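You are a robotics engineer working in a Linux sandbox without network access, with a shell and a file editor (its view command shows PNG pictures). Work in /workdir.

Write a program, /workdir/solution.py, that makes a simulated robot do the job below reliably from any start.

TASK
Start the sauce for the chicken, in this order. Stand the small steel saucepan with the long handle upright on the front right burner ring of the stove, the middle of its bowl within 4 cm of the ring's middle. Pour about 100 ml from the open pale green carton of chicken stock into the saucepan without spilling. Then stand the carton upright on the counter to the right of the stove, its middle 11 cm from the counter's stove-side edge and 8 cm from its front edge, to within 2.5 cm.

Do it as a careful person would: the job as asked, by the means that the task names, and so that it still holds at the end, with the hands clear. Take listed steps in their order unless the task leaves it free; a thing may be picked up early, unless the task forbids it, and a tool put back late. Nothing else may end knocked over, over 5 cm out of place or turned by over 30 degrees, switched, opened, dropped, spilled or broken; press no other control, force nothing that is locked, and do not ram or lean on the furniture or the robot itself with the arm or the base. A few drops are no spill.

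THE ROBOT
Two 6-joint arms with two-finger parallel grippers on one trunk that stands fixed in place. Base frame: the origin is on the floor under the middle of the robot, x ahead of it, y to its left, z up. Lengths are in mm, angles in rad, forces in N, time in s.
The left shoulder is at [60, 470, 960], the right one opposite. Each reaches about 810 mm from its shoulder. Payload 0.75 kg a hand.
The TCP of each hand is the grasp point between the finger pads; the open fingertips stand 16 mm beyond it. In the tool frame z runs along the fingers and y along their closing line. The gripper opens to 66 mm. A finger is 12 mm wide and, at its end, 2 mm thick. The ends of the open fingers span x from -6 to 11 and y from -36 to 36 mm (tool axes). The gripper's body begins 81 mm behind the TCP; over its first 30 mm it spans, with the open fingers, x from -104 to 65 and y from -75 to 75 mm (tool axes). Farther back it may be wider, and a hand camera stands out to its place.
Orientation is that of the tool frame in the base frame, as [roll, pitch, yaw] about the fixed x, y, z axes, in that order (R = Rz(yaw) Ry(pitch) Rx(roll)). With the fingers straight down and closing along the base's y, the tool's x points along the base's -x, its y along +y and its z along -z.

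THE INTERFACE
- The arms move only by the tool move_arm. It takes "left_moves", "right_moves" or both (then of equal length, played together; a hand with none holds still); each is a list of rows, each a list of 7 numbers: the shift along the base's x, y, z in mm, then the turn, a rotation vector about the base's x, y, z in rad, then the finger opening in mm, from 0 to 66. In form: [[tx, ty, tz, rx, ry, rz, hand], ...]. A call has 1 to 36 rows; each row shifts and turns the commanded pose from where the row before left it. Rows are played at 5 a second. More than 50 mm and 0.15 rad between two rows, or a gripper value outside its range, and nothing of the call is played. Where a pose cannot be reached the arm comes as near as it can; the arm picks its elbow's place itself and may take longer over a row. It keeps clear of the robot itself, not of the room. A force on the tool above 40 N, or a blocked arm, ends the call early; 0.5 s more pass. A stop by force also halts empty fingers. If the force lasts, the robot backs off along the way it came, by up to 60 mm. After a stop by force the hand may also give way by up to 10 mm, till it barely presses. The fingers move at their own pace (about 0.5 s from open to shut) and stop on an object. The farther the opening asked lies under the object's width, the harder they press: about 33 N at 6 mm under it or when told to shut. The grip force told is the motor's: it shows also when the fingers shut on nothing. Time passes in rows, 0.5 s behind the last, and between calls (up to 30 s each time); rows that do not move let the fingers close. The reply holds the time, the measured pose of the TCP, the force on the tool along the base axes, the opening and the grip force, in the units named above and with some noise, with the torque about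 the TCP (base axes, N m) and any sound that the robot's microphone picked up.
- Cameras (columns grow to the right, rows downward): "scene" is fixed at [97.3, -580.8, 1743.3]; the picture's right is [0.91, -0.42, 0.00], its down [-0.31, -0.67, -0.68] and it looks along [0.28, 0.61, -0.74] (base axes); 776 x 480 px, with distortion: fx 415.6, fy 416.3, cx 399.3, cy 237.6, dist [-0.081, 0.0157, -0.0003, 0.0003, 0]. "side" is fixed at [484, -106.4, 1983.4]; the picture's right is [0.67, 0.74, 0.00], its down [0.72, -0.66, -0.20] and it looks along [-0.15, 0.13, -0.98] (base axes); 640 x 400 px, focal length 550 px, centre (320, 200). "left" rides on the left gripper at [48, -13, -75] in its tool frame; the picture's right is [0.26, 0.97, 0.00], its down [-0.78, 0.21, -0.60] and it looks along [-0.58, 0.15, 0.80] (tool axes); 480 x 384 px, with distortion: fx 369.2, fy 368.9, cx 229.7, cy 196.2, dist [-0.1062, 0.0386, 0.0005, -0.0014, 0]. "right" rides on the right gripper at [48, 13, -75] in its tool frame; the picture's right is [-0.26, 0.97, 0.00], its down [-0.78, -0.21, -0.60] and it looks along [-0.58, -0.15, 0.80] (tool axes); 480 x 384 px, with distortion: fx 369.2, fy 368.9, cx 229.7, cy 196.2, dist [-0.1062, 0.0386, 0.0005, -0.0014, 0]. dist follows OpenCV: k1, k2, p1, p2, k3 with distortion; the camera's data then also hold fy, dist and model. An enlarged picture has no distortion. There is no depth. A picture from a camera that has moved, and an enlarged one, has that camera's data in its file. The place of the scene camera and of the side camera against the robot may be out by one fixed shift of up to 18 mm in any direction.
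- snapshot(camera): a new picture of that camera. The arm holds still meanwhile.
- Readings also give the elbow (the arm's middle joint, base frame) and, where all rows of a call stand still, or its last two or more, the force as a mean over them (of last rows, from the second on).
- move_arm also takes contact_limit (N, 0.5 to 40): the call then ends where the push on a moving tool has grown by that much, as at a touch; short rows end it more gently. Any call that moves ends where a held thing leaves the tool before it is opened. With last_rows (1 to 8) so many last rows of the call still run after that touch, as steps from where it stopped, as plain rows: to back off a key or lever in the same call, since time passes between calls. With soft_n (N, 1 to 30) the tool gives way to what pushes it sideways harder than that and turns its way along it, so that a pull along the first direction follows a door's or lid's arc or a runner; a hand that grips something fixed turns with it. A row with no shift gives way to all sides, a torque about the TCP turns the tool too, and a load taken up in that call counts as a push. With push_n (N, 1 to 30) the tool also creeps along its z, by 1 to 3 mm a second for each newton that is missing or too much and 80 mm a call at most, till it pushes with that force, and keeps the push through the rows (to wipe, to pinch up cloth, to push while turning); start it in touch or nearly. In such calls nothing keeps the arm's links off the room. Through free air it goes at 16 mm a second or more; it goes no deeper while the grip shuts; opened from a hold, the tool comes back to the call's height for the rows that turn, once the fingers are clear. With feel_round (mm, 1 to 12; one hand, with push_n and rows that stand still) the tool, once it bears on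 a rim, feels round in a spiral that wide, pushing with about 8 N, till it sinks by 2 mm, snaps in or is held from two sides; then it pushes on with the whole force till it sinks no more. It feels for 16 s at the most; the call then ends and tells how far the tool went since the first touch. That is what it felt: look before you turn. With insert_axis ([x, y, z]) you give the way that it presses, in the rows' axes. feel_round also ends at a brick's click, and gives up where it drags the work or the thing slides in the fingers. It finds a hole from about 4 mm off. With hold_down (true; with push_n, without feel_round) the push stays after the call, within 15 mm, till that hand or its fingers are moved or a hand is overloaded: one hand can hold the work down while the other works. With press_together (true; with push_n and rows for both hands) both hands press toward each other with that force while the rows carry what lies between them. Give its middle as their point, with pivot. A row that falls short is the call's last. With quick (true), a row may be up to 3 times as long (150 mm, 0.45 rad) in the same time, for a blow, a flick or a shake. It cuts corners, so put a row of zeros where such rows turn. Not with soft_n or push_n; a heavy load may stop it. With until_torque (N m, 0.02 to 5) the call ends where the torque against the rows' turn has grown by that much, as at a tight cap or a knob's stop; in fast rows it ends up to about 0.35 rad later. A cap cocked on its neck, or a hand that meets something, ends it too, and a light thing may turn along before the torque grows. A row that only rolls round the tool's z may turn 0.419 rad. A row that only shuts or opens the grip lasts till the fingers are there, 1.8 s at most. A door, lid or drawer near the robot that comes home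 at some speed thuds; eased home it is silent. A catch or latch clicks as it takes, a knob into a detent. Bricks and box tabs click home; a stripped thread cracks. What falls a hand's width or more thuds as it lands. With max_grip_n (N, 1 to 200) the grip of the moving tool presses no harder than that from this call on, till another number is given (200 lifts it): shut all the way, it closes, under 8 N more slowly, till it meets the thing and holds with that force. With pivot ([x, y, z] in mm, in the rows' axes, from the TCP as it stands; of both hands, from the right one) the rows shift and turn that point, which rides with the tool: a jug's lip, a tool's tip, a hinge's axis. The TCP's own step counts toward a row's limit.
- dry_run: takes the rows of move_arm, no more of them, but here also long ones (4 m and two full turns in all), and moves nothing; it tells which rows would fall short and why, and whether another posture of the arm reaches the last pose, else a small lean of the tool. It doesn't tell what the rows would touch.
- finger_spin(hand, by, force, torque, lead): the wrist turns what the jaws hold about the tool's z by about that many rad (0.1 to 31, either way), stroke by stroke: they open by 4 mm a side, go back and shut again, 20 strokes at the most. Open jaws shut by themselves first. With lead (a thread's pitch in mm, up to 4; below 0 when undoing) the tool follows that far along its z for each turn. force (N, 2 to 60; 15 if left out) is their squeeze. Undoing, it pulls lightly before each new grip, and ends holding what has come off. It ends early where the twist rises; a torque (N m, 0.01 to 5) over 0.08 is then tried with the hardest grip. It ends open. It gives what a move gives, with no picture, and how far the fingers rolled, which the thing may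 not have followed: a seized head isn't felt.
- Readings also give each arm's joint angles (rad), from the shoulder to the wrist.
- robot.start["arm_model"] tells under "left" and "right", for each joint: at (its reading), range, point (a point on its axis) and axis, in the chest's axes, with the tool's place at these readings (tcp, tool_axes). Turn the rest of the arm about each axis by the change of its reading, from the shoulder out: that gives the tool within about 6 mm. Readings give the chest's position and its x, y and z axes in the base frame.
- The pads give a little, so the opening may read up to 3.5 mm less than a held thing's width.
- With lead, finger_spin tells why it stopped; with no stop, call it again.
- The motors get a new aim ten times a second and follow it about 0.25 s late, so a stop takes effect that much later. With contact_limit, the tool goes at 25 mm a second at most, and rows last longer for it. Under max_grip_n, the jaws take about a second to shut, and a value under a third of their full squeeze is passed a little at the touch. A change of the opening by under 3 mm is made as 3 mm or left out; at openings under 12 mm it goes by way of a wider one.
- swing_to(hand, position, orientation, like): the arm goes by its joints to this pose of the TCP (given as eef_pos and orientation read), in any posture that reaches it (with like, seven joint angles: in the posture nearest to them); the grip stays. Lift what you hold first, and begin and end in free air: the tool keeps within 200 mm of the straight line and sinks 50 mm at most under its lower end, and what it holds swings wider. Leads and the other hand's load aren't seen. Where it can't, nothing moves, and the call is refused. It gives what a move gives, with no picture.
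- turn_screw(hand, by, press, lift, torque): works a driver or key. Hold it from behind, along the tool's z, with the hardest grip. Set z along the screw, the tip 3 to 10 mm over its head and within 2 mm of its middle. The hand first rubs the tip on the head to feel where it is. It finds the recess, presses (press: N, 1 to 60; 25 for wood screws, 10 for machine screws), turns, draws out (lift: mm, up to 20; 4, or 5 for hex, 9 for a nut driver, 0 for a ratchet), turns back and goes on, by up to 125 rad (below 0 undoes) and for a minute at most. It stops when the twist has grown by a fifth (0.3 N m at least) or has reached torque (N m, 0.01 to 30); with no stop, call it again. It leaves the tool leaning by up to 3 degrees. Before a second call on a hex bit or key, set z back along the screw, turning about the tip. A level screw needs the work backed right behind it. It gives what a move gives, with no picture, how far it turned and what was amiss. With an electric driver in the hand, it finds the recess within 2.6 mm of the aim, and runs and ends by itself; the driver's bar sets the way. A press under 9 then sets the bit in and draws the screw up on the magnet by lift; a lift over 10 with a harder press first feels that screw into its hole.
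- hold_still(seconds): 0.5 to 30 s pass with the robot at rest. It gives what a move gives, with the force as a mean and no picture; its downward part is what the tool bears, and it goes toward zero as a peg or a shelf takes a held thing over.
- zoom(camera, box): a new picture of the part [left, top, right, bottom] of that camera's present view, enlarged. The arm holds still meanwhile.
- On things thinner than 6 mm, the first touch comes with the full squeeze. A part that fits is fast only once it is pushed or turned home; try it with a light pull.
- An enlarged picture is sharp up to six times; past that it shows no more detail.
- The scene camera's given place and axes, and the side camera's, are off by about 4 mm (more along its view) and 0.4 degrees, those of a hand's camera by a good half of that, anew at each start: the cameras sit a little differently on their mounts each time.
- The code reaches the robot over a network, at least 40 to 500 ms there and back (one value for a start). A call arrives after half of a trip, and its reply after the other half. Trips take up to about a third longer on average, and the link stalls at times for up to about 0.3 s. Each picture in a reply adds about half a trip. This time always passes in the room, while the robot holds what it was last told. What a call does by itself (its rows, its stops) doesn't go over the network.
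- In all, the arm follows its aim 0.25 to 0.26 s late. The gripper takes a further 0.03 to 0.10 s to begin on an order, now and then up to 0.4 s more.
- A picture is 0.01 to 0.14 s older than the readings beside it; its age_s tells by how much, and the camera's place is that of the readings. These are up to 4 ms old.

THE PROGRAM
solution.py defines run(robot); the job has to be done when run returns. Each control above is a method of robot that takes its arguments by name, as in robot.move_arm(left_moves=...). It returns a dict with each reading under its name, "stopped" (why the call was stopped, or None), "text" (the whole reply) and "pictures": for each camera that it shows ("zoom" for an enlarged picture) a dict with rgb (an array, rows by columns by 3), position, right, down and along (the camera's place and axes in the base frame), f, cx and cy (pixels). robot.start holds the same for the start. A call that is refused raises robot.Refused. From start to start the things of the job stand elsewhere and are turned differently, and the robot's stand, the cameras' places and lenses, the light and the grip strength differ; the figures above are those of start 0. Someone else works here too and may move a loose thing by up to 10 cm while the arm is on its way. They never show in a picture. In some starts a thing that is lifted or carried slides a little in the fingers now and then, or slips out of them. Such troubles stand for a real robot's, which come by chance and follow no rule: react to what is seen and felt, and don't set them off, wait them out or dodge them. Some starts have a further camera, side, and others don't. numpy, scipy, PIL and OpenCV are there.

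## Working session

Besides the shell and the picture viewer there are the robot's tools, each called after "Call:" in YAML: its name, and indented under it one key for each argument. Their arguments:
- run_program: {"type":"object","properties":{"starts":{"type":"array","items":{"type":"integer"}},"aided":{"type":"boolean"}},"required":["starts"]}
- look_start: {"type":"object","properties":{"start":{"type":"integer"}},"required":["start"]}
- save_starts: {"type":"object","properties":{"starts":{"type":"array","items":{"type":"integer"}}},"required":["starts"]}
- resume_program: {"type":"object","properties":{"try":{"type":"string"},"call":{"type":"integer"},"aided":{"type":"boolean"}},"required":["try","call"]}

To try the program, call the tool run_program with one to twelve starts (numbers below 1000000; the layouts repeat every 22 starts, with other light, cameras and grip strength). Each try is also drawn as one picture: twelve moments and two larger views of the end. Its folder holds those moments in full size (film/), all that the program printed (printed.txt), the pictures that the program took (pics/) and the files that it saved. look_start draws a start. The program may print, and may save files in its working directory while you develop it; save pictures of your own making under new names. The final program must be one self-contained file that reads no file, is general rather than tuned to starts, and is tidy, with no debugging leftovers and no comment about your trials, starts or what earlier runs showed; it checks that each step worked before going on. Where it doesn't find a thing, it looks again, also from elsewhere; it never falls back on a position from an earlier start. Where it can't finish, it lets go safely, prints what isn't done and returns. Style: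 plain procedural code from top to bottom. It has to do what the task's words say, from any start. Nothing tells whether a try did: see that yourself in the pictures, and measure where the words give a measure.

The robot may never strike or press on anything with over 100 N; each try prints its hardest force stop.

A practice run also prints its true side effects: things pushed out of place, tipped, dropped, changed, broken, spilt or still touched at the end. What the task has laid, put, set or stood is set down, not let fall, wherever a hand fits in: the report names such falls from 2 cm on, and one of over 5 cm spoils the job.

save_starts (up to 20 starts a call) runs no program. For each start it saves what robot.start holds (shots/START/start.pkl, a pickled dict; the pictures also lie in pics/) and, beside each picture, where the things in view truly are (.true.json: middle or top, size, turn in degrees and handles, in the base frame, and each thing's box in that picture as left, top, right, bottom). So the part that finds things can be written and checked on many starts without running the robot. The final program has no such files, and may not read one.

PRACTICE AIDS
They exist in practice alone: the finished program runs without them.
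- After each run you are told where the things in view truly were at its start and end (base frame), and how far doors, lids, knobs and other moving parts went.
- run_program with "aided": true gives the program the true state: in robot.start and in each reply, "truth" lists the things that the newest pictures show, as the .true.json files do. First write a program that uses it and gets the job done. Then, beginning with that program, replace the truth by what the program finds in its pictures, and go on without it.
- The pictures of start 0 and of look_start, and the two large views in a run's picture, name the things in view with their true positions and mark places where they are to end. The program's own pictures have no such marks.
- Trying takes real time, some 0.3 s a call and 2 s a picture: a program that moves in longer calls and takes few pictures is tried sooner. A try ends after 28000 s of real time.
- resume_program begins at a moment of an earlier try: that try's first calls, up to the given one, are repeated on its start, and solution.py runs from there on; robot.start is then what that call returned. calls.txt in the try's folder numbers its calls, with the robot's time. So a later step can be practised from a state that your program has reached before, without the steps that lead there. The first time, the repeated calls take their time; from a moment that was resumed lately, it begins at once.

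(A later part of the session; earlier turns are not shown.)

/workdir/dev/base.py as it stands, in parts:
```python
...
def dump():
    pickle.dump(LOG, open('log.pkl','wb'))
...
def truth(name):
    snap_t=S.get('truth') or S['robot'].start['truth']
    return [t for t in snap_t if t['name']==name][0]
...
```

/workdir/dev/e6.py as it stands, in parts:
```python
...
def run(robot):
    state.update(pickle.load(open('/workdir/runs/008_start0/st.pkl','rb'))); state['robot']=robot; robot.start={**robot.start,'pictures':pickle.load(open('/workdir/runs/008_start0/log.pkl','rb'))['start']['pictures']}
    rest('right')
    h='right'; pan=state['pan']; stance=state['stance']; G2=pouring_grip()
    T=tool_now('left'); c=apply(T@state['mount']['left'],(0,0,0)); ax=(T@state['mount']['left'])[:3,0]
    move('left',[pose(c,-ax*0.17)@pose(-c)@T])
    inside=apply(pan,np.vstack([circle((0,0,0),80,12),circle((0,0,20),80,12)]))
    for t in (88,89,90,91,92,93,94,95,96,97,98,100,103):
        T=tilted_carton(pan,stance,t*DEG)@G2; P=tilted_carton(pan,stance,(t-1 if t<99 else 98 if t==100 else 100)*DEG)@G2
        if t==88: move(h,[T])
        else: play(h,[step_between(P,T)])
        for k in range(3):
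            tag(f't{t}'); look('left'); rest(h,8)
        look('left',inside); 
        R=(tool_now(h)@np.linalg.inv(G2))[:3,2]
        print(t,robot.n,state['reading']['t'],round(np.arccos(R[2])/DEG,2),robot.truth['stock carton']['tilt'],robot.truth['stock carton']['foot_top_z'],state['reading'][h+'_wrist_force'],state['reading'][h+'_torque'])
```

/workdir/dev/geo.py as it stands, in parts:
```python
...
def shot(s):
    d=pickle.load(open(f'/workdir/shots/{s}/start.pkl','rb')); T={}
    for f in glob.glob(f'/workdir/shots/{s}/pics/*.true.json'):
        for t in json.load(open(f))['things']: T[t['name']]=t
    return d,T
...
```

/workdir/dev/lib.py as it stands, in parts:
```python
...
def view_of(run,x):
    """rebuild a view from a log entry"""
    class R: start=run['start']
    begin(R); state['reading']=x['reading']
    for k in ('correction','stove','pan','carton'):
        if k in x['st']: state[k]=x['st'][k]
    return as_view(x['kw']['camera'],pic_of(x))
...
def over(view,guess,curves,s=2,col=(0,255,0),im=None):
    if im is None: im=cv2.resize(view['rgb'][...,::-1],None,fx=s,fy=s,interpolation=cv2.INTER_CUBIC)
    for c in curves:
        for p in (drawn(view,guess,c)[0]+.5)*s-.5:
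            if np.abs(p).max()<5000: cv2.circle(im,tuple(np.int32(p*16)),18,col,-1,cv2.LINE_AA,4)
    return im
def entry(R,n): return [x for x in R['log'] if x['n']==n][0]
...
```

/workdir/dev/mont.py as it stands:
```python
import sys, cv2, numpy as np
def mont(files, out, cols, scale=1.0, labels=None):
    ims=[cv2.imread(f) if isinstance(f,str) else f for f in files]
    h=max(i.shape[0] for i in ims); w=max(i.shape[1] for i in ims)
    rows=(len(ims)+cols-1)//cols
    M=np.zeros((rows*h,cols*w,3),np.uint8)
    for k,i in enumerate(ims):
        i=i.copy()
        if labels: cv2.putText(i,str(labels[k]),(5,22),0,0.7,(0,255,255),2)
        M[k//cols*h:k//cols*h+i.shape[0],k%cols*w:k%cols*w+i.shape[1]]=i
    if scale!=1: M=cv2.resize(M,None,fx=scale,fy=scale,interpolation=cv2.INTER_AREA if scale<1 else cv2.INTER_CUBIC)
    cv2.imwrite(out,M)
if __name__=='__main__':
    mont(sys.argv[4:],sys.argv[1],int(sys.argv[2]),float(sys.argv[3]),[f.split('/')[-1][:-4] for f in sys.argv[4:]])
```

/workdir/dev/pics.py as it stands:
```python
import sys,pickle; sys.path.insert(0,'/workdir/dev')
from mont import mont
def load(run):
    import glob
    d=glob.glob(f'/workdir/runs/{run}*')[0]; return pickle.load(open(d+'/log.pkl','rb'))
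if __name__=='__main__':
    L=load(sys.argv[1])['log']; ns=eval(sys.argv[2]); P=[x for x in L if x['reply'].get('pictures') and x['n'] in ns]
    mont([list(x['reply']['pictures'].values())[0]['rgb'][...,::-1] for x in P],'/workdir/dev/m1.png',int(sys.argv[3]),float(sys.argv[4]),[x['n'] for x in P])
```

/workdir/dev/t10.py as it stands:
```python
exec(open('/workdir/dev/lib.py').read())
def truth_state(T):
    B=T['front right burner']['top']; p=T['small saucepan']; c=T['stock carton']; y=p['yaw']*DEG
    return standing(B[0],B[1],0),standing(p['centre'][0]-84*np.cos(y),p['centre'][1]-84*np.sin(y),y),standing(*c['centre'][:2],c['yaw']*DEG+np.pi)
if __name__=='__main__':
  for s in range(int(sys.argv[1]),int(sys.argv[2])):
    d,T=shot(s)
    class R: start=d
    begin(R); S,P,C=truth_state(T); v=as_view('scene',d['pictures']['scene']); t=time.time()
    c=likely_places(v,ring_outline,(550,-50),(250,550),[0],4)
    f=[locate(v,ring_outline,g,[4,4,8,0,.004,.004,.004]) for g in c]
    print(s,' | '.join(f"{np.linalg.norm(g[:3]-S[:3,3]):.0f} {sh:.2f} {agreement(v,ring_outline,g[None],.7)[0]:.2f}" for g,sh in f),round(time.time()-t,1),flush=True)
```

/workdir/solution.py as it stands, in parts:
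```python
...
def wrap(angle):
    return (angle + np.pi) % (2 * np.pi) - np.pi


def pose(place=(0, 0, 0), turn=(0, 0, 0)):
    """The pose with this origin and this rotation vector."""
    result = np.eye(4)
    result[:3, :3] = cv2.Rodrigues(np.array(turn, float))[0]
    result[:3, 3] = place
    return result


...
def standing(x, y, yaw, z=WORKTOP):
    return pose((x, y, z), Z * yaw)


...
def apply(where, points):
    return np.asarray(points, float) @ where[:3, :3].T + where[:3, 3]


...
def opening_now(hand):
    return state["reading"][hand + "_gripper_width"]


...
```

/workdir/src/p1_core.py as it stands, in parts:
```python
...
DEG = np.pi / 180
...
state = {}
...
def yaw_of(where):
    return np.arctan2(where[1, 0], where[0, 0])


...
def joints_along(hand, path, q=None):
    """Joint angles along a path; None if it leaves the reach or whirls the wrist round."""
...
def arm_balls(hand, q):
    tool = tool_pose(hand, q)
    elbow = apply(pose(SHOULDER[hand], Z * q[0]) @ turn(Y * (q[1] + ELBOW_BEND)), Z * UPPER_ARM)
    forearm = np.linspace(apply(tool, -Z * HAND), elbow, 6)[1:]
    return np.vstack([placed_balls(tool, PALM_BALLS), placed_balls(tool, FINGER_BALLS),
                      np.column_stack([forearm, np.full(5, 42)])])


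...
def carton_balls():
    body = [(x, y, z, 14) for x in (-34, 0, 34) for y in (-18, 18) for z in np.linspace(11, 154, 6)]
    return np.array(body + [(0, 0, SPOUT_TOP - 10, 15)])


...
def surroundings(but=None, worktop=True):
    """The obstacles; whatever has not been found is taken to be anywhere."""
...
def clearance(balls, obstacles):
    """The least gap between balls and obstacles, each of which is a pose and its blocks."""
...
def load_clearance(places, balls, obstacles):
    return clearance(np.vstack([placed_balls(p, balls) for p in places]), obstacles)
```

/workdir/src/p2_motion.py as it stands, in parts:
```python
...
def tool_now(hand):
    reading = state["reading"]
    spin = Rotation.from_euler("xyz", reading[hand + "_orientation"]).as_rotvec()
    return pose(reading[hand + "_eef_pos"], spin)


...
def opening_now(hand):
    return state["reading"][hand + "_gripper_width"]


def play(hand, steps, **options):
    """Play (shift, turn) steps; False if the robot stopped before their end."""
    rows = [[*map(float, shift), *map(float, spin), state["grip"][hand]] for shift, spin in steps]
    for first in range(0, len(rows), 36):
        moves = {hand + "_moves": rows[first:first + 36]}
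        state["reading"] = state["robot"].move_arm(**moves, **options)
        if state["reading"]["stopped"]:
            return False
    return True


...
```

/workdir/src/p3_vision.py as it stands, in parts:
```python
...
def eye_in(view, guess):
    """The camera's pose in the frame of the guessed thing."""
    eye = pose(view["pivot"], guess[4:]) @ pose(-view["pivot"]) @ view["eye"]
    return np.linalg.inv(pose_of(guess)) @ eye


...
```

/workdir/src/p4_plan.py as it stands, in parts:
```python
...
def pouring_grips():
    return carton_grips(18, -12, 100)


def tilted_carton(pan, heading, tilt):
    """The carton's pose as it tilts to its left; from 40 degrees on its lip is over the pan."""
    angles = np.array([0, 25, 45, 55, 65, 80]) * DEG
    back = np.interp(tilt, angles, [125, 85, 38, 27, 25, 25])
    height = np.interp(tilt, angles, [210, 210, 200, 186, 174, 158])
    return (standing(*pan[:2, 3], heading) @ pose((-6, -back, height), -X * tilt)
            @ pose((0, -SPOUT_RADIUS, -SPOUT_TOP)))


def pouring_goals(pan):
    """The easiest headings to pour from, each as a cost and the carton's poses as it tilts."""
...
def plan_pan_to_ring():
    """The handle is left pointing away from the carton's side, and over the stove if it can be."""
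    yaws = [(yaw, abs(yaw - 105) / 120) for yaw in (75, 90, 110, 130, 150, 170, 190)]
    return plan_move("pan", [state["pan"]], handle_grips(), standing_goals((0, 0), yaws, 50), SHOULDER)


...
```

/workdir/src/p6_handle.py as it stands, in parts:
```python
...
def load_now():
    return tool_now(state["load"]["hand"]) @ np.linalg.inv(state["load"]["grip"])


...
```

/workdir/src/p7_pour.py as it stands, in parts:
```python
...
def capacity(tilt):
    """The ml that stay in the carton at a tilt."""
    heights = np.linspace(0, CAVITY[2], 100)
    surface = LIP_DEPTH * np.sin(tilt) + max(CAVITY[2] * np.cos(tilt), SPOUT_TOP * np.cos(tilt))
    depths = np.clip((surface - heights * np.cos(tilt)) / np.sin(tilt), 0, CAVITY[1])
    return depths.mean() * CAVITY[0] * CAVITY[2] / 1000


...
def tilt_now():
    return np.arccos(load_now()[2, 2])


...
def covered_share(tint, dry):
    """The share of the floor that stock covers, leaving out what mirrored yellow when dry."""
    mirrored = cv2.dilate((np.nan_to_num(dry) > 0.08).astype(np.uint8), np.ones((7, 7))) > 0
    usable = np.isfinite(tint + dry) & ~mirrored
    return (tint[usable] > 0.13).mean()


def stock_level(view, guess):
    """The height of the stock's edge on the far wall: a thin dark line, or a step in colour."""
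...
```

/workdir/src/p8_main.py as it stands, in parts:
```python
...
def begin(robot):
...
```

```bash
cd /workdir; cat > /tmp/a.py <<'E'
exec(open('/workdir/dev/t12.py').read().split("if __name__=='__main__':\n  for")[0])
for s in (0,3,8):
    d,T=shot(s)
    class R: start=d
    begin(R); S,P,C=truth_state(T); state.update(stove=S,pan=P,carton=C)
    p=plan_pan_to_ring(); state['pan']=p['ending'][0]
    goals=pouring_goals(state['pan']); print([(round(c,1),round(yaw_of(g[0])/DEG)) for c,g in goals])
    places=goals[0][1]; G=pouring_grips()[0][1]; qs=joints_along('right',[x@G for x in places]); ob=surroundings(but='carton')
    for k in (0,3,5,7,9,11,12,13,14):
        b=arm_balls('right',qs[k]); g=np.array([[clearance(x[None],[o]) for o in ob] for x in b]); i=np.unravel_index(g.argmin(),g.shape)
        print('  ',k*8,'arm',round(g.min()),i[0],i[1],'load',[round(load_clearance([places[k]],carton_balls(),[o])) for o in ob][1:],qs[k])
E
python3 /tmp/a.py
```

```text
[(np.float64(1.4), 24), (np.float64(1.4), 18), (np.float64(1.4), 12), (np.float64(1.5), 6), (np.float64(2.1), 30)]
   0 arm 41 11 1 load [30, 27] [ 0.85  0.49  1.39 -1.48  0.41  1.62]
   24 arm 38 14 2 load [30, 39] [ 0.91  0.53  1.29 -1.43  0.6   1.17]
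   40 arm 28 15 2 load [32, 34] [ 0.97  0.6   1.19 -1.45  0.74  0.91]
   56 arm 16 15 2 load [30, 35] [ 1.01  0.66  1.13 -1.53  0.84  0.7 ]
   72 arm 15 15 2 load [19, 41] [ 1.01  0.68  1.14 -1.64  0.89  0.54]
   88 arm 27 15 2 load [19, 50] [ 1.02  0.68  1.14 -1.75  0.93  0.34]
   96 arm 36 15 2 load [20, 54] [ 1.02  0.69  1.13 -1.79  0.95  0.22]
   104 arm 44 15 2 load [23, 58] [ 1.02  0.69  1.12 -1.84  0.95  0.11]
   112 arm 41 6 2 load [29, 61] [ 1.03  0.69  1.1  -1.88  0.96 -0.  ]
[(np.float64(1.4), -6), (np.float64(1.4), -18), (np.float64(1.4), 6), (np.float64(1.4), 0), (np.float64(1.4), -24)]
   0 arm 43 13 2 load [30, 27] [ 0.84  0.08  2.01 -1.58  0.88  1.99]
   24 arm 38 14 2 load [42, 39] [ 0.89  0.15  1.89 -1.49  1.06  1.52]
   40 arm 28 15 2 load [57, 34] [ 0.94  0.24  1.77 -1.48  1.19  1.23]
   56 arm 16 15 2 load [61, 35] [ 0.97  0.32  1.7  -1.51  1.29  0.99]
   72 arm 15 15 2 load [59, 41] [ 0.97  0.34  1.71 -1.58  1.35  0.77]
   88 arm 27 15 2 load [59, 50] [ 0.97  0.35  1.7  -1.65  1.41  0.53]
   96 arm 36 15 2 load [59, 54] [ 0.98  0.35  1.7  -1.68  1.43  0.39]
   104 arm 44 15 2 load [60, 58] [ 0.98  0.36  1.69 -1.72  1.44  0.25]
   112 arm 44 6 2 load [61, 61] [ 0.98  0.36  1.67 -1.76  1.45  0.12]
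[(np.float64(3.0), 36)]
   0 arm 13 12 1 load [30, 27] [ 0.76  0.85  0.73 -0.39  0.32  0.41]
   24 arm 30 12 1 load [27, 39] [ 0.81  0.89  0.65 -0.76  0.45  0.37]
   40 arm 28 15 2 load [28, 34] [ 0.87  0.95  0.54 -0.94  0.55  0.26]
   56 arm 16 15 2 load [27, 35] [ 0.91  1.    0.48 -1.12  0.6   0.15]
   72 arm 15 15 2 load [17, 41] [ 0.91  1.    0.53 -1.34  0.6   0.08]
   88 arm 27 15 2 load [17, 50] [ 0.92  1.01  0.53 -1.5   0.61 -0.04]
   96 arm 36 15 2 load [18, 54] [ 0.92  1.01  0.51 -1.56  0.6  -0.13]
   104 arm 44 15 2 load [21, 58] [ 0.92  1.02  0.49 -1.62  0.6  -0.23]
   112 arm 44 6 2 load [26, 61] [ 0.93  1.03  0.47 -1.67  0.59 -0.32]
```

```bash
cd /workdir; python3 - <<'E'
s=open('src/p4_plan.py').read()
s=s.replace("[125, 85, 38, 27, 25, 25]","[125, 85, 38, 30, 28, 25]").replace("[210, 210, 200, 186, 174, 158]","[210, 210, 202, 192, 180, 160]").replace("pose((-6, -back","pose((-12, -back")
open('src/p4_plan.py','w').write(s)
E
cat > dev/shim.py <<'E'

import copy, pickle, traceback, sys
np.set_printoptions(precision=1, suppress=True, linewidth=200)
LOG=[]; NOTE=[]
def note(*a): NOTE.append(' '.join(map(str,(state['robot'].n,)+a)))
class Spy:
    def __init__(s,r): s.r=r; s.start=r.start; s.Refused=r.Refused; s.truth={}; s.keep(r.start); s.n=0
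    def keep(s,x):
        for t in x.get('truth') or []: s.truth[t['name']]=t
    def __getattr__(s,k):
        def f(**kw):
            x=getattr(s.r,k)(**kw); s.keep(x); s.n+=1
            if x.get('stopped'): note('STOP',x['stopped'])
            extra=[l for l in x['text'].split('\n') if not l.startswith(('left','right','chest','t:','taken','truth')) and 'times' not in l]
            if extra: note('TEXT',extra)
            LOG.append(dict(n=s.n,call=k,kw=kw,reply=x,tag=sys._getframe(2).f_code.co_name,reading=state.get('reading') and {a:b for a,b in state['reading'].items() if a not in('pictures','truth','text')},
                            st={a:copy.deepcopy(state[a]) for a in ('stove','pan','carton','mount','correction','load','poured') if a in state}))
            return x
        return f
def true_pose(name):
    t=state['robot'].truth.get({'stove':'front right burner','pan':'small saucepan','carton':'stock carton'}[name])
    if t is None: return None
    if name=='stove': return standing(*t['top'][:2],0)
    y=t['yaw']*DEG
    if name=='pan': return standing(t['centre'][0]-84*np.cos(y),t['centre'][1]-84*np.sin(y),y)
    return standing(*t['centre'][:2],y+np.pi,912)
_locate=locate
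def locate(view,outline,expected,spread):
    g,sh=_locate(view,outline,expected,spread); o=outline.__name__[:-8]
    T=true_pose({'ring':'stove','rim':'pan'}.get(o,o)) if o!='finger' else None
    d=g[:3] if T is None else g[:3]-T[:3,3]; a=g[3] if T is None else wrap(2*(g[3]-yaw_of(T)))/2
    note('  ',sys._getframe(1).f_code.co_name,view['camera'],o,'at' if T is None else 'err',d,f'{a/DEG:.1f}',g[4:]/DEG,f'sh {sh:.2f}')
    if LOG: LOG[-1].setdefault('fits',[]).append((o,g,sh,expected))
    return g,sh
_take=take
def take(plan):
    note('TAKE',plan['name'],plan['hand'],'cost %.1f'%plan['cost'],plan['grip'][:3,2],plan['hovers'],'to yaw %.0f'%(yaw_of(plan['ending'][0])/DEG))
    _take(plan); note('  held',state['load']['grip'][:3,3],opening_now(plan['hand']))
_set_down=set_down
def set_down():
    a=load_now()[:3,3]; _set_down(); note('  down from',a-state['stove'][:3,3],'to',load_now()[:3,3]-state['stove'][:3,3],'tilt %.1f'%(tilt_now()/DEG))
_find=find
def find(name):
    _find(name); T=true_pose(name); S=true_pose('stove')
    if name!='stove': note('FOUND',name,state[name][:2,3]-state['stove'][:2,3],'%.0f'%(yaw_of(state[name])/DEG),'' if T is None or S is None else f'true {T[:2,3]-S[:2,3]}')
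_bear=take_bearings
def take_bearings():
    _bear(); S=true_pose('stove'); note('STOVE',state['stove'][:2,3],'' if S is None else S[:2,3])
_floor=floor_tint
def floor_tint(view,guess):
    t=_floor(view,guess); state.setdefault('dry0',t)
    z,sc=stock_level(view,guess); NOTE.pop()
    note(f"   t{state['reading']['t']:.0f} tilt {tilt_now()/DEG:.2f} cap {capacity(tilt_now()):.0f} cov {covered_share(t,state['dry0']):.2f} lvl {z:.1f} {sc:.2f} rim {LOG[-1]['fits'][-1][2]:.2f} prev {state['poured']:.0f} lip",apply(load_now(),(0,11,177))-state['pan'][:3,3])
    return t
_print=print
def print(*a): note('PRINT',*a); _print(*a)
_run=run
def run(robot):
    spy=Spy(robot)
    try: _run(spy)
    finally:
        pickle.dump(dict(start=robot.start,log=LOG),open('log.pkl','wb')); open('notes.txt','w').write('\n'.join(NOTE)+'\n')
E
cat > dev/mk.sh <<'E'
#!/bin/bash
# usage: mk.sh [experiment.py]   (with the dev logger)
cd /workdir; cat src/p[1-8]*.py "$@" dev/shim.py > solution.py; python3 -m py_compile solution.py
E
dev/mk.sh
```

```text
(no output)
```

Call:
run_program:
  starts: [1,3]
  aided: true

```text
start 1: the program ran to its end; ended at 535 s after 353 calls; force stops 0; side effects: none; picture: runs/011_start1/film.png
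truly, at the start (base frame, mm): small saucepan middle [508.0, 104.0, 962.0], turned -91.0 degrees; front right burner top [610.0, 0.0, 912.0], turned -90.0 degrees; stock carton middle [562.0, -231.0, 1002.0], turned -90.0 degrees; kitchen counter middle [806.0, -1300.0, 949.0], turned -90.0 degrees; chicken breast middle [442.0, -483.0, 929.0]; chicken breast middle [446.0, -614.0, 935.0]; chicken breast middle [555.0, -545.0, 935.0]; baking sheet middle [519.0, -624.0, 932.0], turned -72.0 degrees; hot water knob middle [679.0, -448.0, 1173.0], turned to 0.0 degrees (shut 0.0, open 90.0); grinder head middle [673.0, -527.0, 1051.0], turned to 0.0 degrees (shut 0.0, open 360.0); steel milk jug middle [652.0, -366.0, 998.0], turned -85.0 degrees; chicken breast middle [506.0, -757.0, 938.0]; pepper grinder middle [673.0, -527.0, 975.0], turned -38.0 degrees; egg middle [616.0, 681.0, 938.0], turned -100.0 degrees; chicken breast middle [601.0, -699.0, 936.0]; drip grid middle [667.0, -349.0, 955.0], turned -90.0 degrees
truly, at the end (base frame, mm): small saucepan middle [531.0, -22.0, 962.0], turned -171.0 degrees; front right burner top [610.0, 0.0, 912.0], turned -90.0 degrees; stock carton middle [529.0, -319.0, 1002.0], turned 178.0 degrees; kitchen counter middle [806.0, -1300.0, 949.0], turned -90.0 degrees; chicken breast middle [442.0, -483.0, 929.0]; chicken breast middle [446.0, -614.0, 935.0]; baking sheet middle [519.0, -624.0, 932.0], turned -72.0 degrees; chicken breast middle [555.0, -545.0, 935.0]
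truly, parts that move: hot water knob turns from 0 (shut) to 90 (open) degrees: 0 at the start, 0 to 0 on the way, 0 at the end; grinder head turns from 0 (shut) to 360 (open) degrees: 0 at the start, 0 to 0 on the way, 0 at the end; coffee button slides from 0 (shut) to 2 (open) mm: -0 at the start, -0 to -0 on the way, -0 at the end; espresso power button slides from 0 (shut) to 2 (open) mm: -0 at the start, -0 to -0 on the way, -0 at the end; microwave stop button slides from 0 (shut) to 2 (open) mm: -0 at the start, -0 to -0 on the way, -0 at the end; microwave start button slides from 0 (shut) to 2 (open) mm: -0 at the start, -0 to -0 on the way, -0 at the end; stove light button slides from 0 (shut) to 2 (open) mm: -0 at the start, -0 to -0 on the way, -0 at the end; microwave time dial turns from 0 (shut) to 300 (open) degrees: 0 at the start, 0 to 0 on the way, 0 at the end
Trouble: the carton is not where it was.
Trouble: the carton is not where it was.
Done: about 104 ml are in the pan.

start 3: the program ran to its end; ended at 280 s after 180 calls; force stops 0; side effects: none; picture: runs/011_start3/film.png
truly, at the start (base frame, mm): small saucepan middle [457.0, 187.0, 962.0], turned 93.0 degrees; front right burner top [510.0, -100.0, 912.0], turned -90.0 degrees; stock carton middle [462.0, -331.0, 1002.0], turned -90.0 degrees; kitchen counter middle [706.0, -1400.0, 949.0], turned -90.0 degrees; carton cap middle [400.0, -250.0, 918.0], turned -90.0 degrees; egg middle [516.0, 581.0, 938.0], turned -100.0 degrees; espresso power button middle [589.0, -349.0, 1182.0], slid to -0.0 (shut 0.0, open 2.0); egg middle [516.0, 636.0, 938.0], turned -102.0 degrees; egg dish middle [550.0, 600.0, 925.0], turned -90.0 degrees; egg middle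 [588.0, 581.0, 938.0], turned -103.0 degrees; microwave start button middle [587.0, -165.0, 1464.0], slid to -0.0 (shut 0.0, open 2.0); microwave stop button middle [587.0, -213.0, 1464.0], slid to -0.0 (shut 0.0, open 2.0); stove light button middle [587.0, -260.0, 1464.0], slid to -0.0 (shut 0.0, open 2.0); egg middle [589.0, 636.0, 938.0], turned -104.0 degrees; oil bottle stopper middle [575.0, 780.0, 1197.0], turned -50.0 degrees; steel milk jug middle [552.0, -466.0, 998.0], turned -85.0 degrees
truly, at the end (base frame, mm): small saucepan middle [492.0, -23.0, 962.0], turned 110.0 degrees; front right burner top [510.0, -100.0, 912.0], turned -90.0 degrees; stock carton middle [403.0, -353.0, 1002.0], turned -179.0 degrees; kitchen counter middle [706.0, -1400.0, 949.0], turned -90.0 degrees; chicken breast middle [342.0, -583.0, 929.0]; chicken breast middle [346.0, -714.0, 935.0]; carton cap middle [400.0, -250.0, 918.0], turned -90.0 degrees; chicken breast middle [455.0, -645.0, 935.0]; steel milk jug middle [552.0, -466.0, 998.0], turned -85.0 degrees; baking sheet middle [419.0, -724.0, 932.0], turned -72.0 degrees; egg middle [516.0, 581.0, 938.0], turned -100.0 degrees; hot water knob middle [579.0, -548.0, 1173.0], turned to 0.0 degrees (shut 0.0, open 90.0); egg middle [516.0, 636.0, 938.0], turned -102.0 degrees; espresso power button middle [589.0, -349.0, 1182.0], slid to -0.0 (shut 0.0, open 2.0); drip grid middle [567.0, -449.0, 955.0], turned -90.0 degrees; grinder head middle [573.0, -627.0, 1051.0], turned to 0.0 degrees (shut 0.0, open 360.0)
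truly, parts that move: espresso power button slides from 0 (shut) to 2 (open) mm: -0 at the start, -0 to -0 on the way, -0 at the end; microwave start button slides from 0 (shut) to 2 (open) mm: -0 at the start, -0 to -0 on the way, -0 at the end; microwave stop button slides from 0 (shut) to 2 (open) mm: -0 at the start, -0 to -0 on the way, -0 at the end; stove light button slides from 0 (shut) to 2 (open) mm: -0 at the start, -0 to -0 on the way, -0 at the end; microwave time dial turns from 0 (shut) to 300 (open) degrees: 0 at the start, 0 to 0 on the way, 0 at the end; hot water knob turns from 0 (shut) to 90 (open) degrees: 0 at the start, 0 to 0 on the way, 0 at the end; grinder head turns from 0 (shut) to 360 (open) degrees: 0 at the start, 0 to 0 on the way, 0 at the end; baking drawer slides from 0 (shut) to 420 (open) mm: 0 at the start, 0 to 0 on the way, 0 at the end
Trouble: the fingers did not come down beside the pan.
Trouble: the fingers did not come down beside the pan.
Trouble: the fingers did not come down beside the pan.
Trouble: the fingers did not come down beside the pan.
Trouble: there is no way to take the pan to the ring.
Trouble: there is no way to take the pan to the ring.
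Trouble: there is no way to take the pan to the ring.
Not done: stand the pan on the ring; pour the stock; stand the carton in its place
```

```bash
cd /workdir; cat runs/011_start1/notes.txt | cut -c1-150; echo; cat runs/011_start3/notes.txt | cut -c1-150 | head -50
```

```text
0    calibrate_right_camera right finger at [ 3.  -2.1 -0.2] -0.0 [-0.2 -0.2  0.1] sh 0.74
4    fit_stove scene ring err [ -3.4 -17.5   4.9] -0.0 [-0.2  0.3  0. ] sh 0.86
7    take_bearings right ring err [ 1.8 -6.   5.5] -0.0 [-0.2  3.3 -0.2] sh 0.87
12    take_bearings right ring err [-11.6   7.1   5.6] 0.0 [ 0.3  1.6 -2.8] sh 0.78
15 STOVE [605.1   0.5] [610.   0.]
17    fit_pan scene rim err [-5.6 -5.7  1.8] -89.0 [-0.  0.  0.] sh 0.68
17    fit_pan scene pan err [-6.6 -7.4  3.7] 0.7 [-0.  0.  0.] sh 0.62
17 FOUND pan [-102.2  180. ] -90 true [-100.5  188. ]
19    fit_carton scene carton err [-2.6  3.6 -3.2] 0.2 [0. 0. 0.] sh 0.74
19 FOUND carton [ -45.7 -228. ] 90 true [ -48. -231.]
19 TAKE pan right cost 1.8 [-0.8  0.1 -0.6] [(0, 0, 100), (0, 0, 50)] to yaw -170
26    take right pan err [-2.6 -3.8  8.1] 0.7 [-1.8  2.3  0.1] sh 0.85
31    take right pan err [-2.6 -6.9  7.8] 0.7 [-0.7  2.6  0.1] sh 0.85
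33   held [123.9  -1.   95.2] 14.4
64   down from [-0.6 -0.2 27.7] to [10.5  3.8 -0.6] tilt 4.2
69    fit_pan scene rim err [-10.   -2.4   2.6] -5.0 [-0.  0. -0.] sh 0.71
69    fit_pan scene pan err [-11.5  -3.5   4.8] -0.3 [-0.  0. -0.] sh 0.72
69 FOUND pan [ 13.1 -25.7] -175 true [ 19.7 -21.7]
73    fit_carton scene carton err [-2.6  3.6 -3.3] 0.2 [0. 0. 0.] sh 0.74
73 FOUND carton [ -45.7 -228. ] 90 true [ -48. -231.]
73 TAKE pan right cost 0.7 [-0.7  0.  -0.7] [(0, 0, 100), (0, 0, 50)] to yaw -170
81    take right pan err [-12.6   8.9   2.5] 1.9 [-2.   2.8 -0.7] sh 0.84
86    take right pan err [-13.1  11.8   0.7] 2.1 [-2.1  2.8 -0.8] sh 0.85
88   held [124.8  -0.8  86.7] 14.6
106   down from [-0.5 -0.3 27.4] to [-4.   4.5  3.5] tilt 1.6
112    fit_pan scene rim err [-9.2 -5.1  0.9] -9.0 [-0.  0. -0.] sh 0.39
112    fit_pan scene pan err [-10.5  -3.6   3.4] -0.5 [-0.  0. -0.] sh 0.64
112 FOUND pan [ -1.6 -13. ] -172 true [ 4.  -8.9]
114    fit_carton scene carton err [-2.6  3.6 -3.3] 0.2 [0. 0. 0.] sh 0.74
114 FOUND carton [ -45.7 -228. ] 90 true [ -48. -231.]
114 TAKE carton right cost 4.7 [ 0.6  0.  -0.8] [(-20, 25, 80.0), (-4, 0, 55.0)] to yaw 15
121    take right carton err [0.7 4.4 3. ] 0.5 [-1.1  2.3 -0. ] sh 0.99
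126    take right carton err [-0.2  3.9  4.1] 0.1 [-1.   2.5  0.1] sh 0.99
128   held [  8.7  -3.3 120.5] 56.6
147   down from [ -99.8 -261.1   27.9] to [-102.6 -262.7    5.3] tilt 1.3
153    fit_pan scene rim err [-9.2 -5.1  0.9] -9.0 [-0.  0. -0.] sh 0.38
153    fit_pan scene pan err [-10.4  -3.6   3.4] -0.4 [-0.  0. -0.] sh 0.66
153 FOUND pan [ -1.6 -13. ] -171 true [ 4.  -8.9]
155    fit_carton scene carton err [-2.5  3.2 -1.7] 0.4 [0. 0. 0.] sh 0.85
155 FOUND carton [-105.6 -271.3] 12 true [-108. -274.]
157 TAKE carton right cost 1.8 [ 1.   0.  -0.3] [(-50, -25, 117.0), (-4, 0, 92.0)] to yaw 6
163    take right carton err [-2.3 12.4  5.9] 0.5 [-1.6  1.1 -0.1] sh 0.44
163 PRINT Trouble: the carton is not where it was.
168    fit_pan scene rim err [-9.2 -5.1  0.9] -9.0 [-0.  0. -0.] sh 0.39
168    fit_pan scene pan err [-10.5  -3.7   3.4] -0.5 [-0.  0. -0.] sh 0.66
168 FOUND pan [ -1.6 -13.1] -171 true [ 4.  -8.9]
170    fit_carton scene carton err [-2.5  3.2 -1.7] 0.4 [0. 0. 0.] sh 0.85
170 FOUND carton [-105.6 -271.3] 12 true [-108. -274.]
172 TAKE carton right cost 1.8 [ 1.   0.  -0.3] [(-50, -25, 117.0), (-4, 0, 92.0)] to yaw 6
179    take right carton err [ 3.5 16.9  5.6] -1.8 [-0.5  1.8  0.2] sh 0.55
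182    take right carton err [ 4.9 20.1 12.9] -1.9 [-0.6  1.7  0.2] sh 0.28
182 PRINT Trouble: the carton is not where it was.
188    fit_pan scene rim err [-9.2 -5.1  1. ] -9.0 [-0.  0. -0.] sh 0.38
188    fit_pan scene pan err [-10.5  -3.6   3.4] -0.4 [-0.  0. -0.] sh 0.65
188 FOUND pan [ -1.6 -13.1] -171 true [ 4.  -8.9]
190    fit_carton scene carton err [-2.5  3.2 -1.7] 0.4 [0. 0. 0.] sh 0.85
190 FOUND carton [-105.6 -271.3] 12 true [-108. -274.]
192 TAKE carton right cost 1.8 [ 1.   0.  -0.3] [(-50, 25, 117.0), (-4, 0, 92.0)] to yaw 6
198    take right carton err [-6.  13.7  1.8] 1.8 [ 0.8 -0.1 -0.4] sh 0.74
201    take right carton err [-7.2 12.7 -0. ] 2.7 [ 1.1 -0.  -0.6] sh 0.66
203   held [-10.6  -0.2 105. ] 56.6
213    pour_stock left rim err [2.5 9.9 9. ] -0.4 [ 2.7 -4.1 -0.5] sh 0.89
220    t340 tilt 43.93 cap 783 cov 0.00 lvl 7.0 0.44 rim 0.93 prev 0 lip [ -7.6 -40.8 202.6]
223    t344 tilt 48.02 cap 776 cov 0.00 lvl 6.6 0.43 rim 0.94 prev 0 lip [ -7.4 -36.1 199.6]
226    t349 tilt 51.58 cap 769 cov 0.00 lvl 6.8 0.42 rim 0.90 prev 0 lip [ -8.8 -33.9 196.8]
229    t354 tilt 56.19 cap 757 cov 0.00 lvl 6.6 0.39 rim 0.91 prev 0 lip [ -8.3 -31.2 189. ]
232    t358 tilt 59.94 cap 745 cov 0.00 lvl 6.6 0.37 rim 0.90 prev 0 lip [ -9.4 -29.8 186.2]
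235    t363 tilt 63.73 cap 729 cov 0.00 lvl 6.6 0.35 rim 0.91 prev 0 lip [-10.2 -28.9 184.3]
238    t367 tilt 67.70 cap 707 cov 0.00 lvl 6.4 0.30 rim 0.91 prev 0 lip [ -9.2 -27.1 176.4]
241    t372 tilt 71.29 cap 679 cov 0.00 lvl 6.8 0.34 rim 0.92 prev 0 lip [ -8.9 -29.  171.1]
244    t376 tilt 73.34 cap 658 cov 0.00 lvl 6.8 0.36 rim 0.93 prev 0 lip [ -8.8 -28.8 168.4]
247    t380 tilt 75.57 cap 629 cov 0.00 lvl 6.8 0.32 rim 0.95 prev 0 lip [ -9.1 -26.7 164.5]
250    t384 tilt 76.49 cap 614 cov 0.00 lvl 6.6 0.33 rim 0.90 prev 0 lip [ -9.1 -25.8 164.6]
253    t389 tilt 78.15 cap 581 cov 0.00 lvl 6.6 0.32 rim 0.93 prev 0 lip [ -9.7 -25.7 161.3]
256    t393 tilt 79.41 cap 550 cov 0.00 lvl 7.0 0.35 rim 0.91 prev 0 lip [ -9.1 -26.8 161.1]
259    t397 tilt 79.69 cap 543 cov 0.00 lvl 7.0 0.36 rim 0.91 prev 0 lip [ -9.6 -26.6 159.3]
262    t401 tilt 80.69 cap 519 cov 0.00 lvl 6.8 0.35 rim 0.93 prev 0 lip [ -9.2 -26.1 161. ]
265    t405 tilt 81.94 cap 488 cov 0.00 lvl 7.0 0.32 rim 0.95 prev 0 lip [ -9.2 -25.9 159.5]
268    t409 tilt 82.70 cap 470 cov 0.00 lvl 7.0 0.32 rim 0.94 prev 0 lip [ -9.2 -25.9 159.9]
271    t413 tilt 84.07 cap 436 cov 0.00 lvl 6.8 0.36 rim 0.90 prev 0 lip [ -9.3 -25.4 160. ]
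274    t417 tilt 84.96 cap 415 cov 0.00 lvl 7.0 0.33 rim 0.93 prev 0 lip [ -9.2 -25.6 157.9]
277    t421 tilt 86.09 cap 388 cov 0.00 lvl 7.0 0.33 rim 0.92 prev 0 lip [ -9.3 -25.8 156.3]
280    t425 tilt 87.19 cap 361 cov 0.00 lvl 7.2 0.29 rim 0.90 prev 0 lip [ -8.7 -27.  159.4]
283    t429 tilt 87.84 cap 346 cov 0.00 lvl 7.0 0.31 rim 0.90 prev 0 lip [ -9. -26. 160.]
286    t433 tilt 88.95 cap 319 cov 0.00 lvl 7.0 0.31 rim 0.90 prev 0 lip [ -9.5 -25.8 158.7]
289    t437 tilt 89.98 cap 294 cov 0.00 lvl 7.2 0.29 rim 0.87 prev 0 lip [ -9.4 -25.8 158. ]
292    t441 tilt 90.74 cap 279 cov 0.00 lvl 7.2 0.29 rim 0.86 prev 0 lip [ -9.7 -25.6 159.2]
295    t445 tilt 92.12 cap 251 cov 0.26 lvl 7.2 0.37 rim 0.86 prev 0 lip [ -8.6 -26.7 162.7]
298    t452 tilt 92.88 cap 235 cov 0.88 lvl 7.8 0.42 rim 0.87 prev 12 lip [ -9.  -25.9 161.4]
301    t458 tilt 93.62 cap 220 cov 0.96 lvl 8.2 0.47 rim 0.89 prev 27 lip [ -9.3 -25.9 160.6]
304    t464 tilt 94.94 cap 193 cov 1.00 lvl 6.0 0.09 rim 0.92 prev 42 lip [ -9.5 -26.1 159.2]
307    t470 tilt 95.45 cap 182 cov 1.00 lvl 9.0 0.38 rim 0.92 prev 69 lip [ -9.8 -26.1 159.1]
310    t476 tilt 95.98 cap 172 cov 1.00 lvl 10.2 0.35 rim 0.91 prev 80 lip [ -9.8 -26.2 158.6]
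313    t482 tilt 96.61 cap 159 cov 1.00 lvl 12.2 0.14 rim 0.92 prev 91 lip [ -9.8 -26.4 158.8]
343   down from [ -79.4 -308.5   27.7] to [ -76.7 -311.1    2. ] tilt 2.9
351    fit_pan scene rim err [-9.9 -2.3  2.8] -9.0 [-0.  0.  0.] sh 0.89
351    fit_pan scene pan err [-11.3  -3.7   5.1] -0.1 [-0.  0.  0.] sh 0.79
351 FOUND pan [ -2.5 -13.1] -171 true [ 4.  -8.9]
353    fit_carton scene carton err [-2.8  3.7 -2. ] 1.0 [0. 0. 0.] sh 0.80
353 FOUND carton [ -78.9 -315.8] -1 true [ -81. -319.]
353 PRINT Done: about 104 ml are in the pan.

0    calibrate_right_camera right finger at [ 1.5  0.3 -1.1] -0.0 [-0.3 -0.1  0.2] sh 0.73
5    fit_stove scene ring err [ 3.8 -9.1 -6.9] -0.0 [ 0.1 -0.2  0.2] sh 0.66
8    take_bearings right ring err [-3.2  3.3 -4.9] -0.0 [ 1.2 -1.8 -0.6] sh 0.95
12    take_bearings right ring err [ 1.8 -3.4  5.1] -0.0 [-0.8  1.9  1.2] sh 0.70
14 STOVE [ 509.3 -100. ] [ 510. -100.]
16    fit_pan scene rim err [-1.1 -3.6  3.3] 87.0 [-0.  0.  0.] sh 0.77
16    fit_pan scene pan err [-1.4 -7.1  5.7] 0.1 [-0.1  0.   0. ] sh 0.82
16 FOUND pan [-49.4 196. ] 93 true [-48.6 203.1]
18    fit_carton scene carton err [ 0.1  3.3 -1.9] -0.5 [-0. -0.  0.] sh 0.90
18 FOUND carton [ -47.2 -227.6] 90 true [ -48. -231.]
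18 TAKE pan left cost 0.1 [-0.7  0.  -0.7] [(0, 0, 100), (0, 0, 50)] to yaw 110
25    take left pan err [-1.6  3.9 -6.1] 0.6 [-1.   2.  -0.1] sh 0.79
28    take left pan err [-4.4  2.8 -8.4] 0.8 [-1.1  1.8 -0.1] sh 0.78
29 PRINT Trouble: the fingers did not come down beside the pan.
34    fit_pan scene rim err [-1.2 -4.8  4. ] 87.0 [-0.1  0.   0. ] sh 0.78
34    fit_pan scene pan err [-1.5 -8.   6.3] 0.1 [-0.1  0.   0. ] sh 0.85
34 FOUND pan [-49.4 195.1] 93 true [-48.6 203.1]
36    fit_carton scene carton err [ 0.1  3.3 -1.9] -0.5 [-0. -0.  0.] sh 0.90
36 FOUND carton [ -47.2 -227.7] 90 true [ -48. -231.]
36 TAKE pan left cost 0.1 [-0.7  0.  -0.7] [(0, 0, 100), (0, 0, 50)] to yaw 110
42    take left pan err [-1.5  3.6 -4.9] 0.7 [-1.4  2.1 -0.1] sh 0.82
47    take left pan err [-4.2  2.4 -8.9] 0.7 [-1.4  1.9 -0. ] sh 0.71
48 PRINT Trouble: the fingers did not come down beside the pan.
53    fit_pan scene rim err [-1.1 -3.5  3.2] 87.0 [-0.  0.  0.] sh 0.76
53    fit_pan scene pan err [-1.4 -7.1  5.7] 0.1 [-0.1  0.   0. ] sh 0.81
53 FOUND pan [-49.4 196.1] 93 true [-48.6 203.1]
55    fit_carton scene carton err [ 0.1  3.3 -1.9] -0.5 [-0. -0.  0.] sh 0.90
55 FOUND carton [ -47.2 -227.7] 90 true [ -48. -231.]
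55 TAKE pan left cost 0.1 [-0.7  0.  -0.7] [(0, 0, 100), (0, 0, 50)] to yaw 110
62    take left pan err [-2.2  4.  -5.6] 0.7 [-1.1  2.3 -0.1] sh 0.77
66    take left pan err [-4.7  2.4 -9.2] 0.8 [-1.1  2.2 -0. ] sh 0.67
67 PRINT Trouble: the fingers did not come down beside the pan.
72    fit_pan scene rim err [-1.1 -3.6  3.3] 87.0 [-0.  0.  0.] sh 0.75
72    fit_pan scene pan err [-1.4 -7.1  5.7] 0.1 [-0.1  0.   0. ] sh 0.82
72 FOUND pan [-49.3 196. ] 93 true [-48.6 203.1]
74    fit_carton scene carton err [ 0.1  3.3 -1.9] -0.5 [-0. -0.  0.] sh 0.90
74 FOUND carton [ -47.2 -227.7] 90 true [ -48. -231.]
74 TAKE pan left cost 0.1 [-0.7  0.  -0.7] [(0, 0, 100), (0, 0, 50)] to yaw 110
81    take left pan err [-1.7  3.6 -5.5] 0.7 [-1.2  2.1 -0.1] sh 0.81
85    take left pan err [-4.5  2.5 -8.7] 0.8 [-1.1  1.9 -0. ] sh 0.72
86 PRINT Trouble: the fingers did not come down beside the pan.
91    fit_pan scene rim err [-1.1 -4.8  4. ] 87.0 [-0.1  0.   0. ] sh 0.79
91    fit_pan scene pan err [-1.5 -7.9  6.3] 0.1 [-0.1  0.   0. ] sh 0.83
91 FOUND pan [-49.4 195.2] 93 true [-48.6 203.1]
93    fit_carton scene carton err [ 0.1  3.3 -1.9] -0.5 [-0. -0.  0.] sh 0.90
93 FOUND carton [ -47.2 -227.7] 90 true [ -48. -231.]
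93 TAKE pan left cost 0.1 [-0.7  0.  -0.7] [(0, 0, 100), (0, 0, 50)] to yaw 110
100    take left pan err [-1.8  4.4 -6.2] 0.7 [-0.8  2.1 -0.1] sh 0.79
105    take left pan err [ -4.5   2.6 -10.1] 0.7 [-0.8  2.  -0. ] sh 0.70
107   held [125.2  -1.4  78. ] 14.6
```

```bash
cd /workdir; sed -n '51,66p' runs/011_start3/notes.txt | cut -c1-130; cat >> dev/lib.py <<'E'
def loadr(name): return pickle.load(open(glob.glob(f'/workdir/runs/{name}*/log.pkl')[0],'rb'))
OUT=dict(ring=ring_outline,rim=rim_outline,pan=pan_outline,carton=carton_outline)
def fitpic(R,n,s=1,k=-1):
    x=entry(R,n); v=view_of(R,x)
    if not x.get('fits'): im=cv2.resize(v['rgb'][...,::-1],None,fx=s,fy=s); txt=f'{n}'
    else:
        o,g,sh,e=x['fits'][k]; im=over(v,g,OUT[o](eye_in(v,g)[:3,3]),s=s); txt=f'{n} {o} {sh:.2f}'
    im=np.ascontiguousarray(im); cv2.putText(im,txt,(3,16),0,.6,(0,0,255),2); return im
def fitpics(name,ns,cols=4,h=384):
    R=loadr(name); ims=[fitpic(R,n) for n in ns]; return [cv2.resize(i,(480,384)) if i.shape[0]!=384 else i for i in ims]
def moves(name,a,b):
    for x in loadr(name)['log']:
        if x['call']=='move_arm' and a<=x['n']<=b:
            h='left' if 'left_moves' in x['kw'] else 'right'; r=np.array(x['kw'][h+'_moves']); y=x['reply']
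            print(x['n'],x['tag'],h[0],len(r),r[:,:3].sum(0).round(1),(np.array(y[h+'_eef_pos'])-x['reading'][h+'_eef_pos']).round(1),y[h+'_eef_pos'],np.round(y[h+'_wrist_force']),y[h+'_gripper_width'])
E
cat > /tmp/a.py <<'E'
exec(open('/workdir/dev/lib.py').read())
moves('011_start3',26,30); moves('011_start3',106,108); moves('011_start1',53,65)
mont(fitpics('011_start1',[163,179,182,198,201,126])+fitpics('011_start3',[25,28]),'dev/m1.png',4,1)
E
python3 /tmp/a.py
```

```text
126   down from [ 0.8  1.2 26.1] to [ 5.3 -5.9 11.6] tilt 2.1
133    fit_pan scene rim err [-22.1 268.7   0.2] 70.0 [-0.  0. -0.] sh 0.46
133    fit_pan scene pan err [-22.1 269.    0.1] -74.1 [-0.  0. -0.] sh 0.45
134    fit_pan scene rim err [-2.5 -0.6  3.5] 70.0 [-0.  0. -0.] sh 0.78
134    fit_pan scene pan err [-3.  -3.1  6.1] 0.3 [-0.1  0.  -0. ] sh 0.84
134 FOUND pan [ 8.4 -5. ] 110 true [10.7 -1.9]
136    fit_carton scene carton err [ 0.1  3.3 -1.9] -0.5 [-0. -0.  0.] sh 0.90
136 FOUND carton [ -47.2 -227.6] 90 true [ -48. -231.]
136 TAKE carton right cost 3.5 [ 0.2  0.  -1. ] [(-20, 25, 80.0), (-4, 0, 55.0)] to yaw -0
140    take right carton err [ 0.4 -2.4 -1. ] -1.2 [ 2.6 -2.   0.2] sh 0.95
143    take right carton err [-0.2 -1.5 -0.1] -1.5 [ 2.9 -1.8  0.2] sh 0.98
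145   held [ 10.9  -2.7 131.9] 56.6
164   down from [ -99.2 -261.3   28.4] to [-101.9 -262.     1.8] tilt 1.2
170    fit_pan scene rim err [-22.7 271.1  -1.5] 70.0 [ 0. -0. -0.] sh 0.60
170    fit_pan scene pan err [-22.8 272.5  -2.4] 59.5 [ 0. -0. -0.] sh 0.57
170 FOUND pan [-11.4 270.6] -10 true [10.7 -1.9]
26 move l 3 [ -2.8  10.6 -54.3] [ -2.9   9.5 -54.5] [451.7, 230.7, 1033.3] [18. -5.  3.] 66.0
27 settle l 2 [0.1 0.8 0.1] [0.5 1.1 0.2] [452.2, 231.8, 1033.5] [18. -4.  2.] 66.0
29 move l 8 [ -3.5  -1.2 -52.3] [ -4.8   0.5 -38.1] [447.4, 232.3, 995.4] [4. 0. 6.] 66.0
30 move l 6 [ 0.  0. 58.] [-0.7 -1.  38.7] [446.7, 231.3, 1034.1] [ -2.   0. -10.] 66.0
106 move l 8 [ -0.8  -3.1 -55.5] [  0.9  -2.2 -44.3] [450.5, 231.4, 990.7] [ 4. -0.  7.] 66.0
107 rest l 3 [0. 0. 0.] [-0.3 -0.6 -0.7] [450.2, 230.8, 990.0] [-2.  1.  6.] 14.6
108 move l 4 [  4.8 -16.6  27. ] [  2.  -12.5  18.2] [452.2, 218.3, 1008.2] [-16.   7.  -6.] 14.5
53 set_down r 1 [ 0.  0. -4.] [ 0.1 -0.2 -1.7] [485.0, -18.0, 1020.0] [-3.  1. 10.] 14.4
54 set_down r 1 [ 0.  0. -4.] [ 0.1  0.2 -0.8] [485.1, -17.8, 1019.2] [-2.  4. 11.] 14.4
55 set_down r 1 [ 0.  0. -4.] [ 0.5 -0.1 -2.5] [485.6, -17.9, 1016.7] [-0.  6. 12.] 14.6
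56 set_down r 1 [ 0.  0. -4.] [-0.3 -0.3 -3.8] [485.3, -18.2, 1012.9] [-2.  4. 12.] 14.8
57 set_down r 1 [ 0.  0. -4.] [-0.1 -0.1 -3.1] [485.2, -18.3, 1009.8] [-3.  3. 13.] 14.6
58 set_down r 1 [ 0.  0. -4.] [-0.2 -0.7 -4. ] [485.0, -19.0, 1005.8] [-2.  3. 12.] 14.6
59 set_down r 1 [ 0.  0. -4.] [ 0.6  0.3 -3.6] [485.6, -18.7, 1002.2] [-2.  3. 12.] 14.6
60 set_down r 1 [ 0.  0. -4.] [ 0.4  0.  -3.2] [486.0, -18.7, 999.0] [-3.  2. 13.] 14.6
61 set_down r 1 [ 0.  0. -4.] [ 0.2 -0.1 -0.9] [486.2, -18.8, 998.1] [-3.  4. 16.] 14.4
62 set_down r 1 [ 0.  0. -4.] [ 0.4  0.1 -0.2] [486.6, -18.7, 997.9] [-2.  4. 17.] 14.4
63 set_down r 1 [ 0.  0. -4.] [ 0.6 -0.2 -0.3] [487.2, -18.9, 997.6] [-1.  9. 22.] 14.4
64 set_down r 1 [0. 0. 6.] [ 0.1 -0.1  0. ] [487.3, -19.0, 997.6] [-8. -6. 14.] 14.4
65 rest r 3 [0. 0. 0.] [ -3.4  -0.2 -25.3] [483.9, -19.2, 972.3] [0. 4. 6.] 65.5
```

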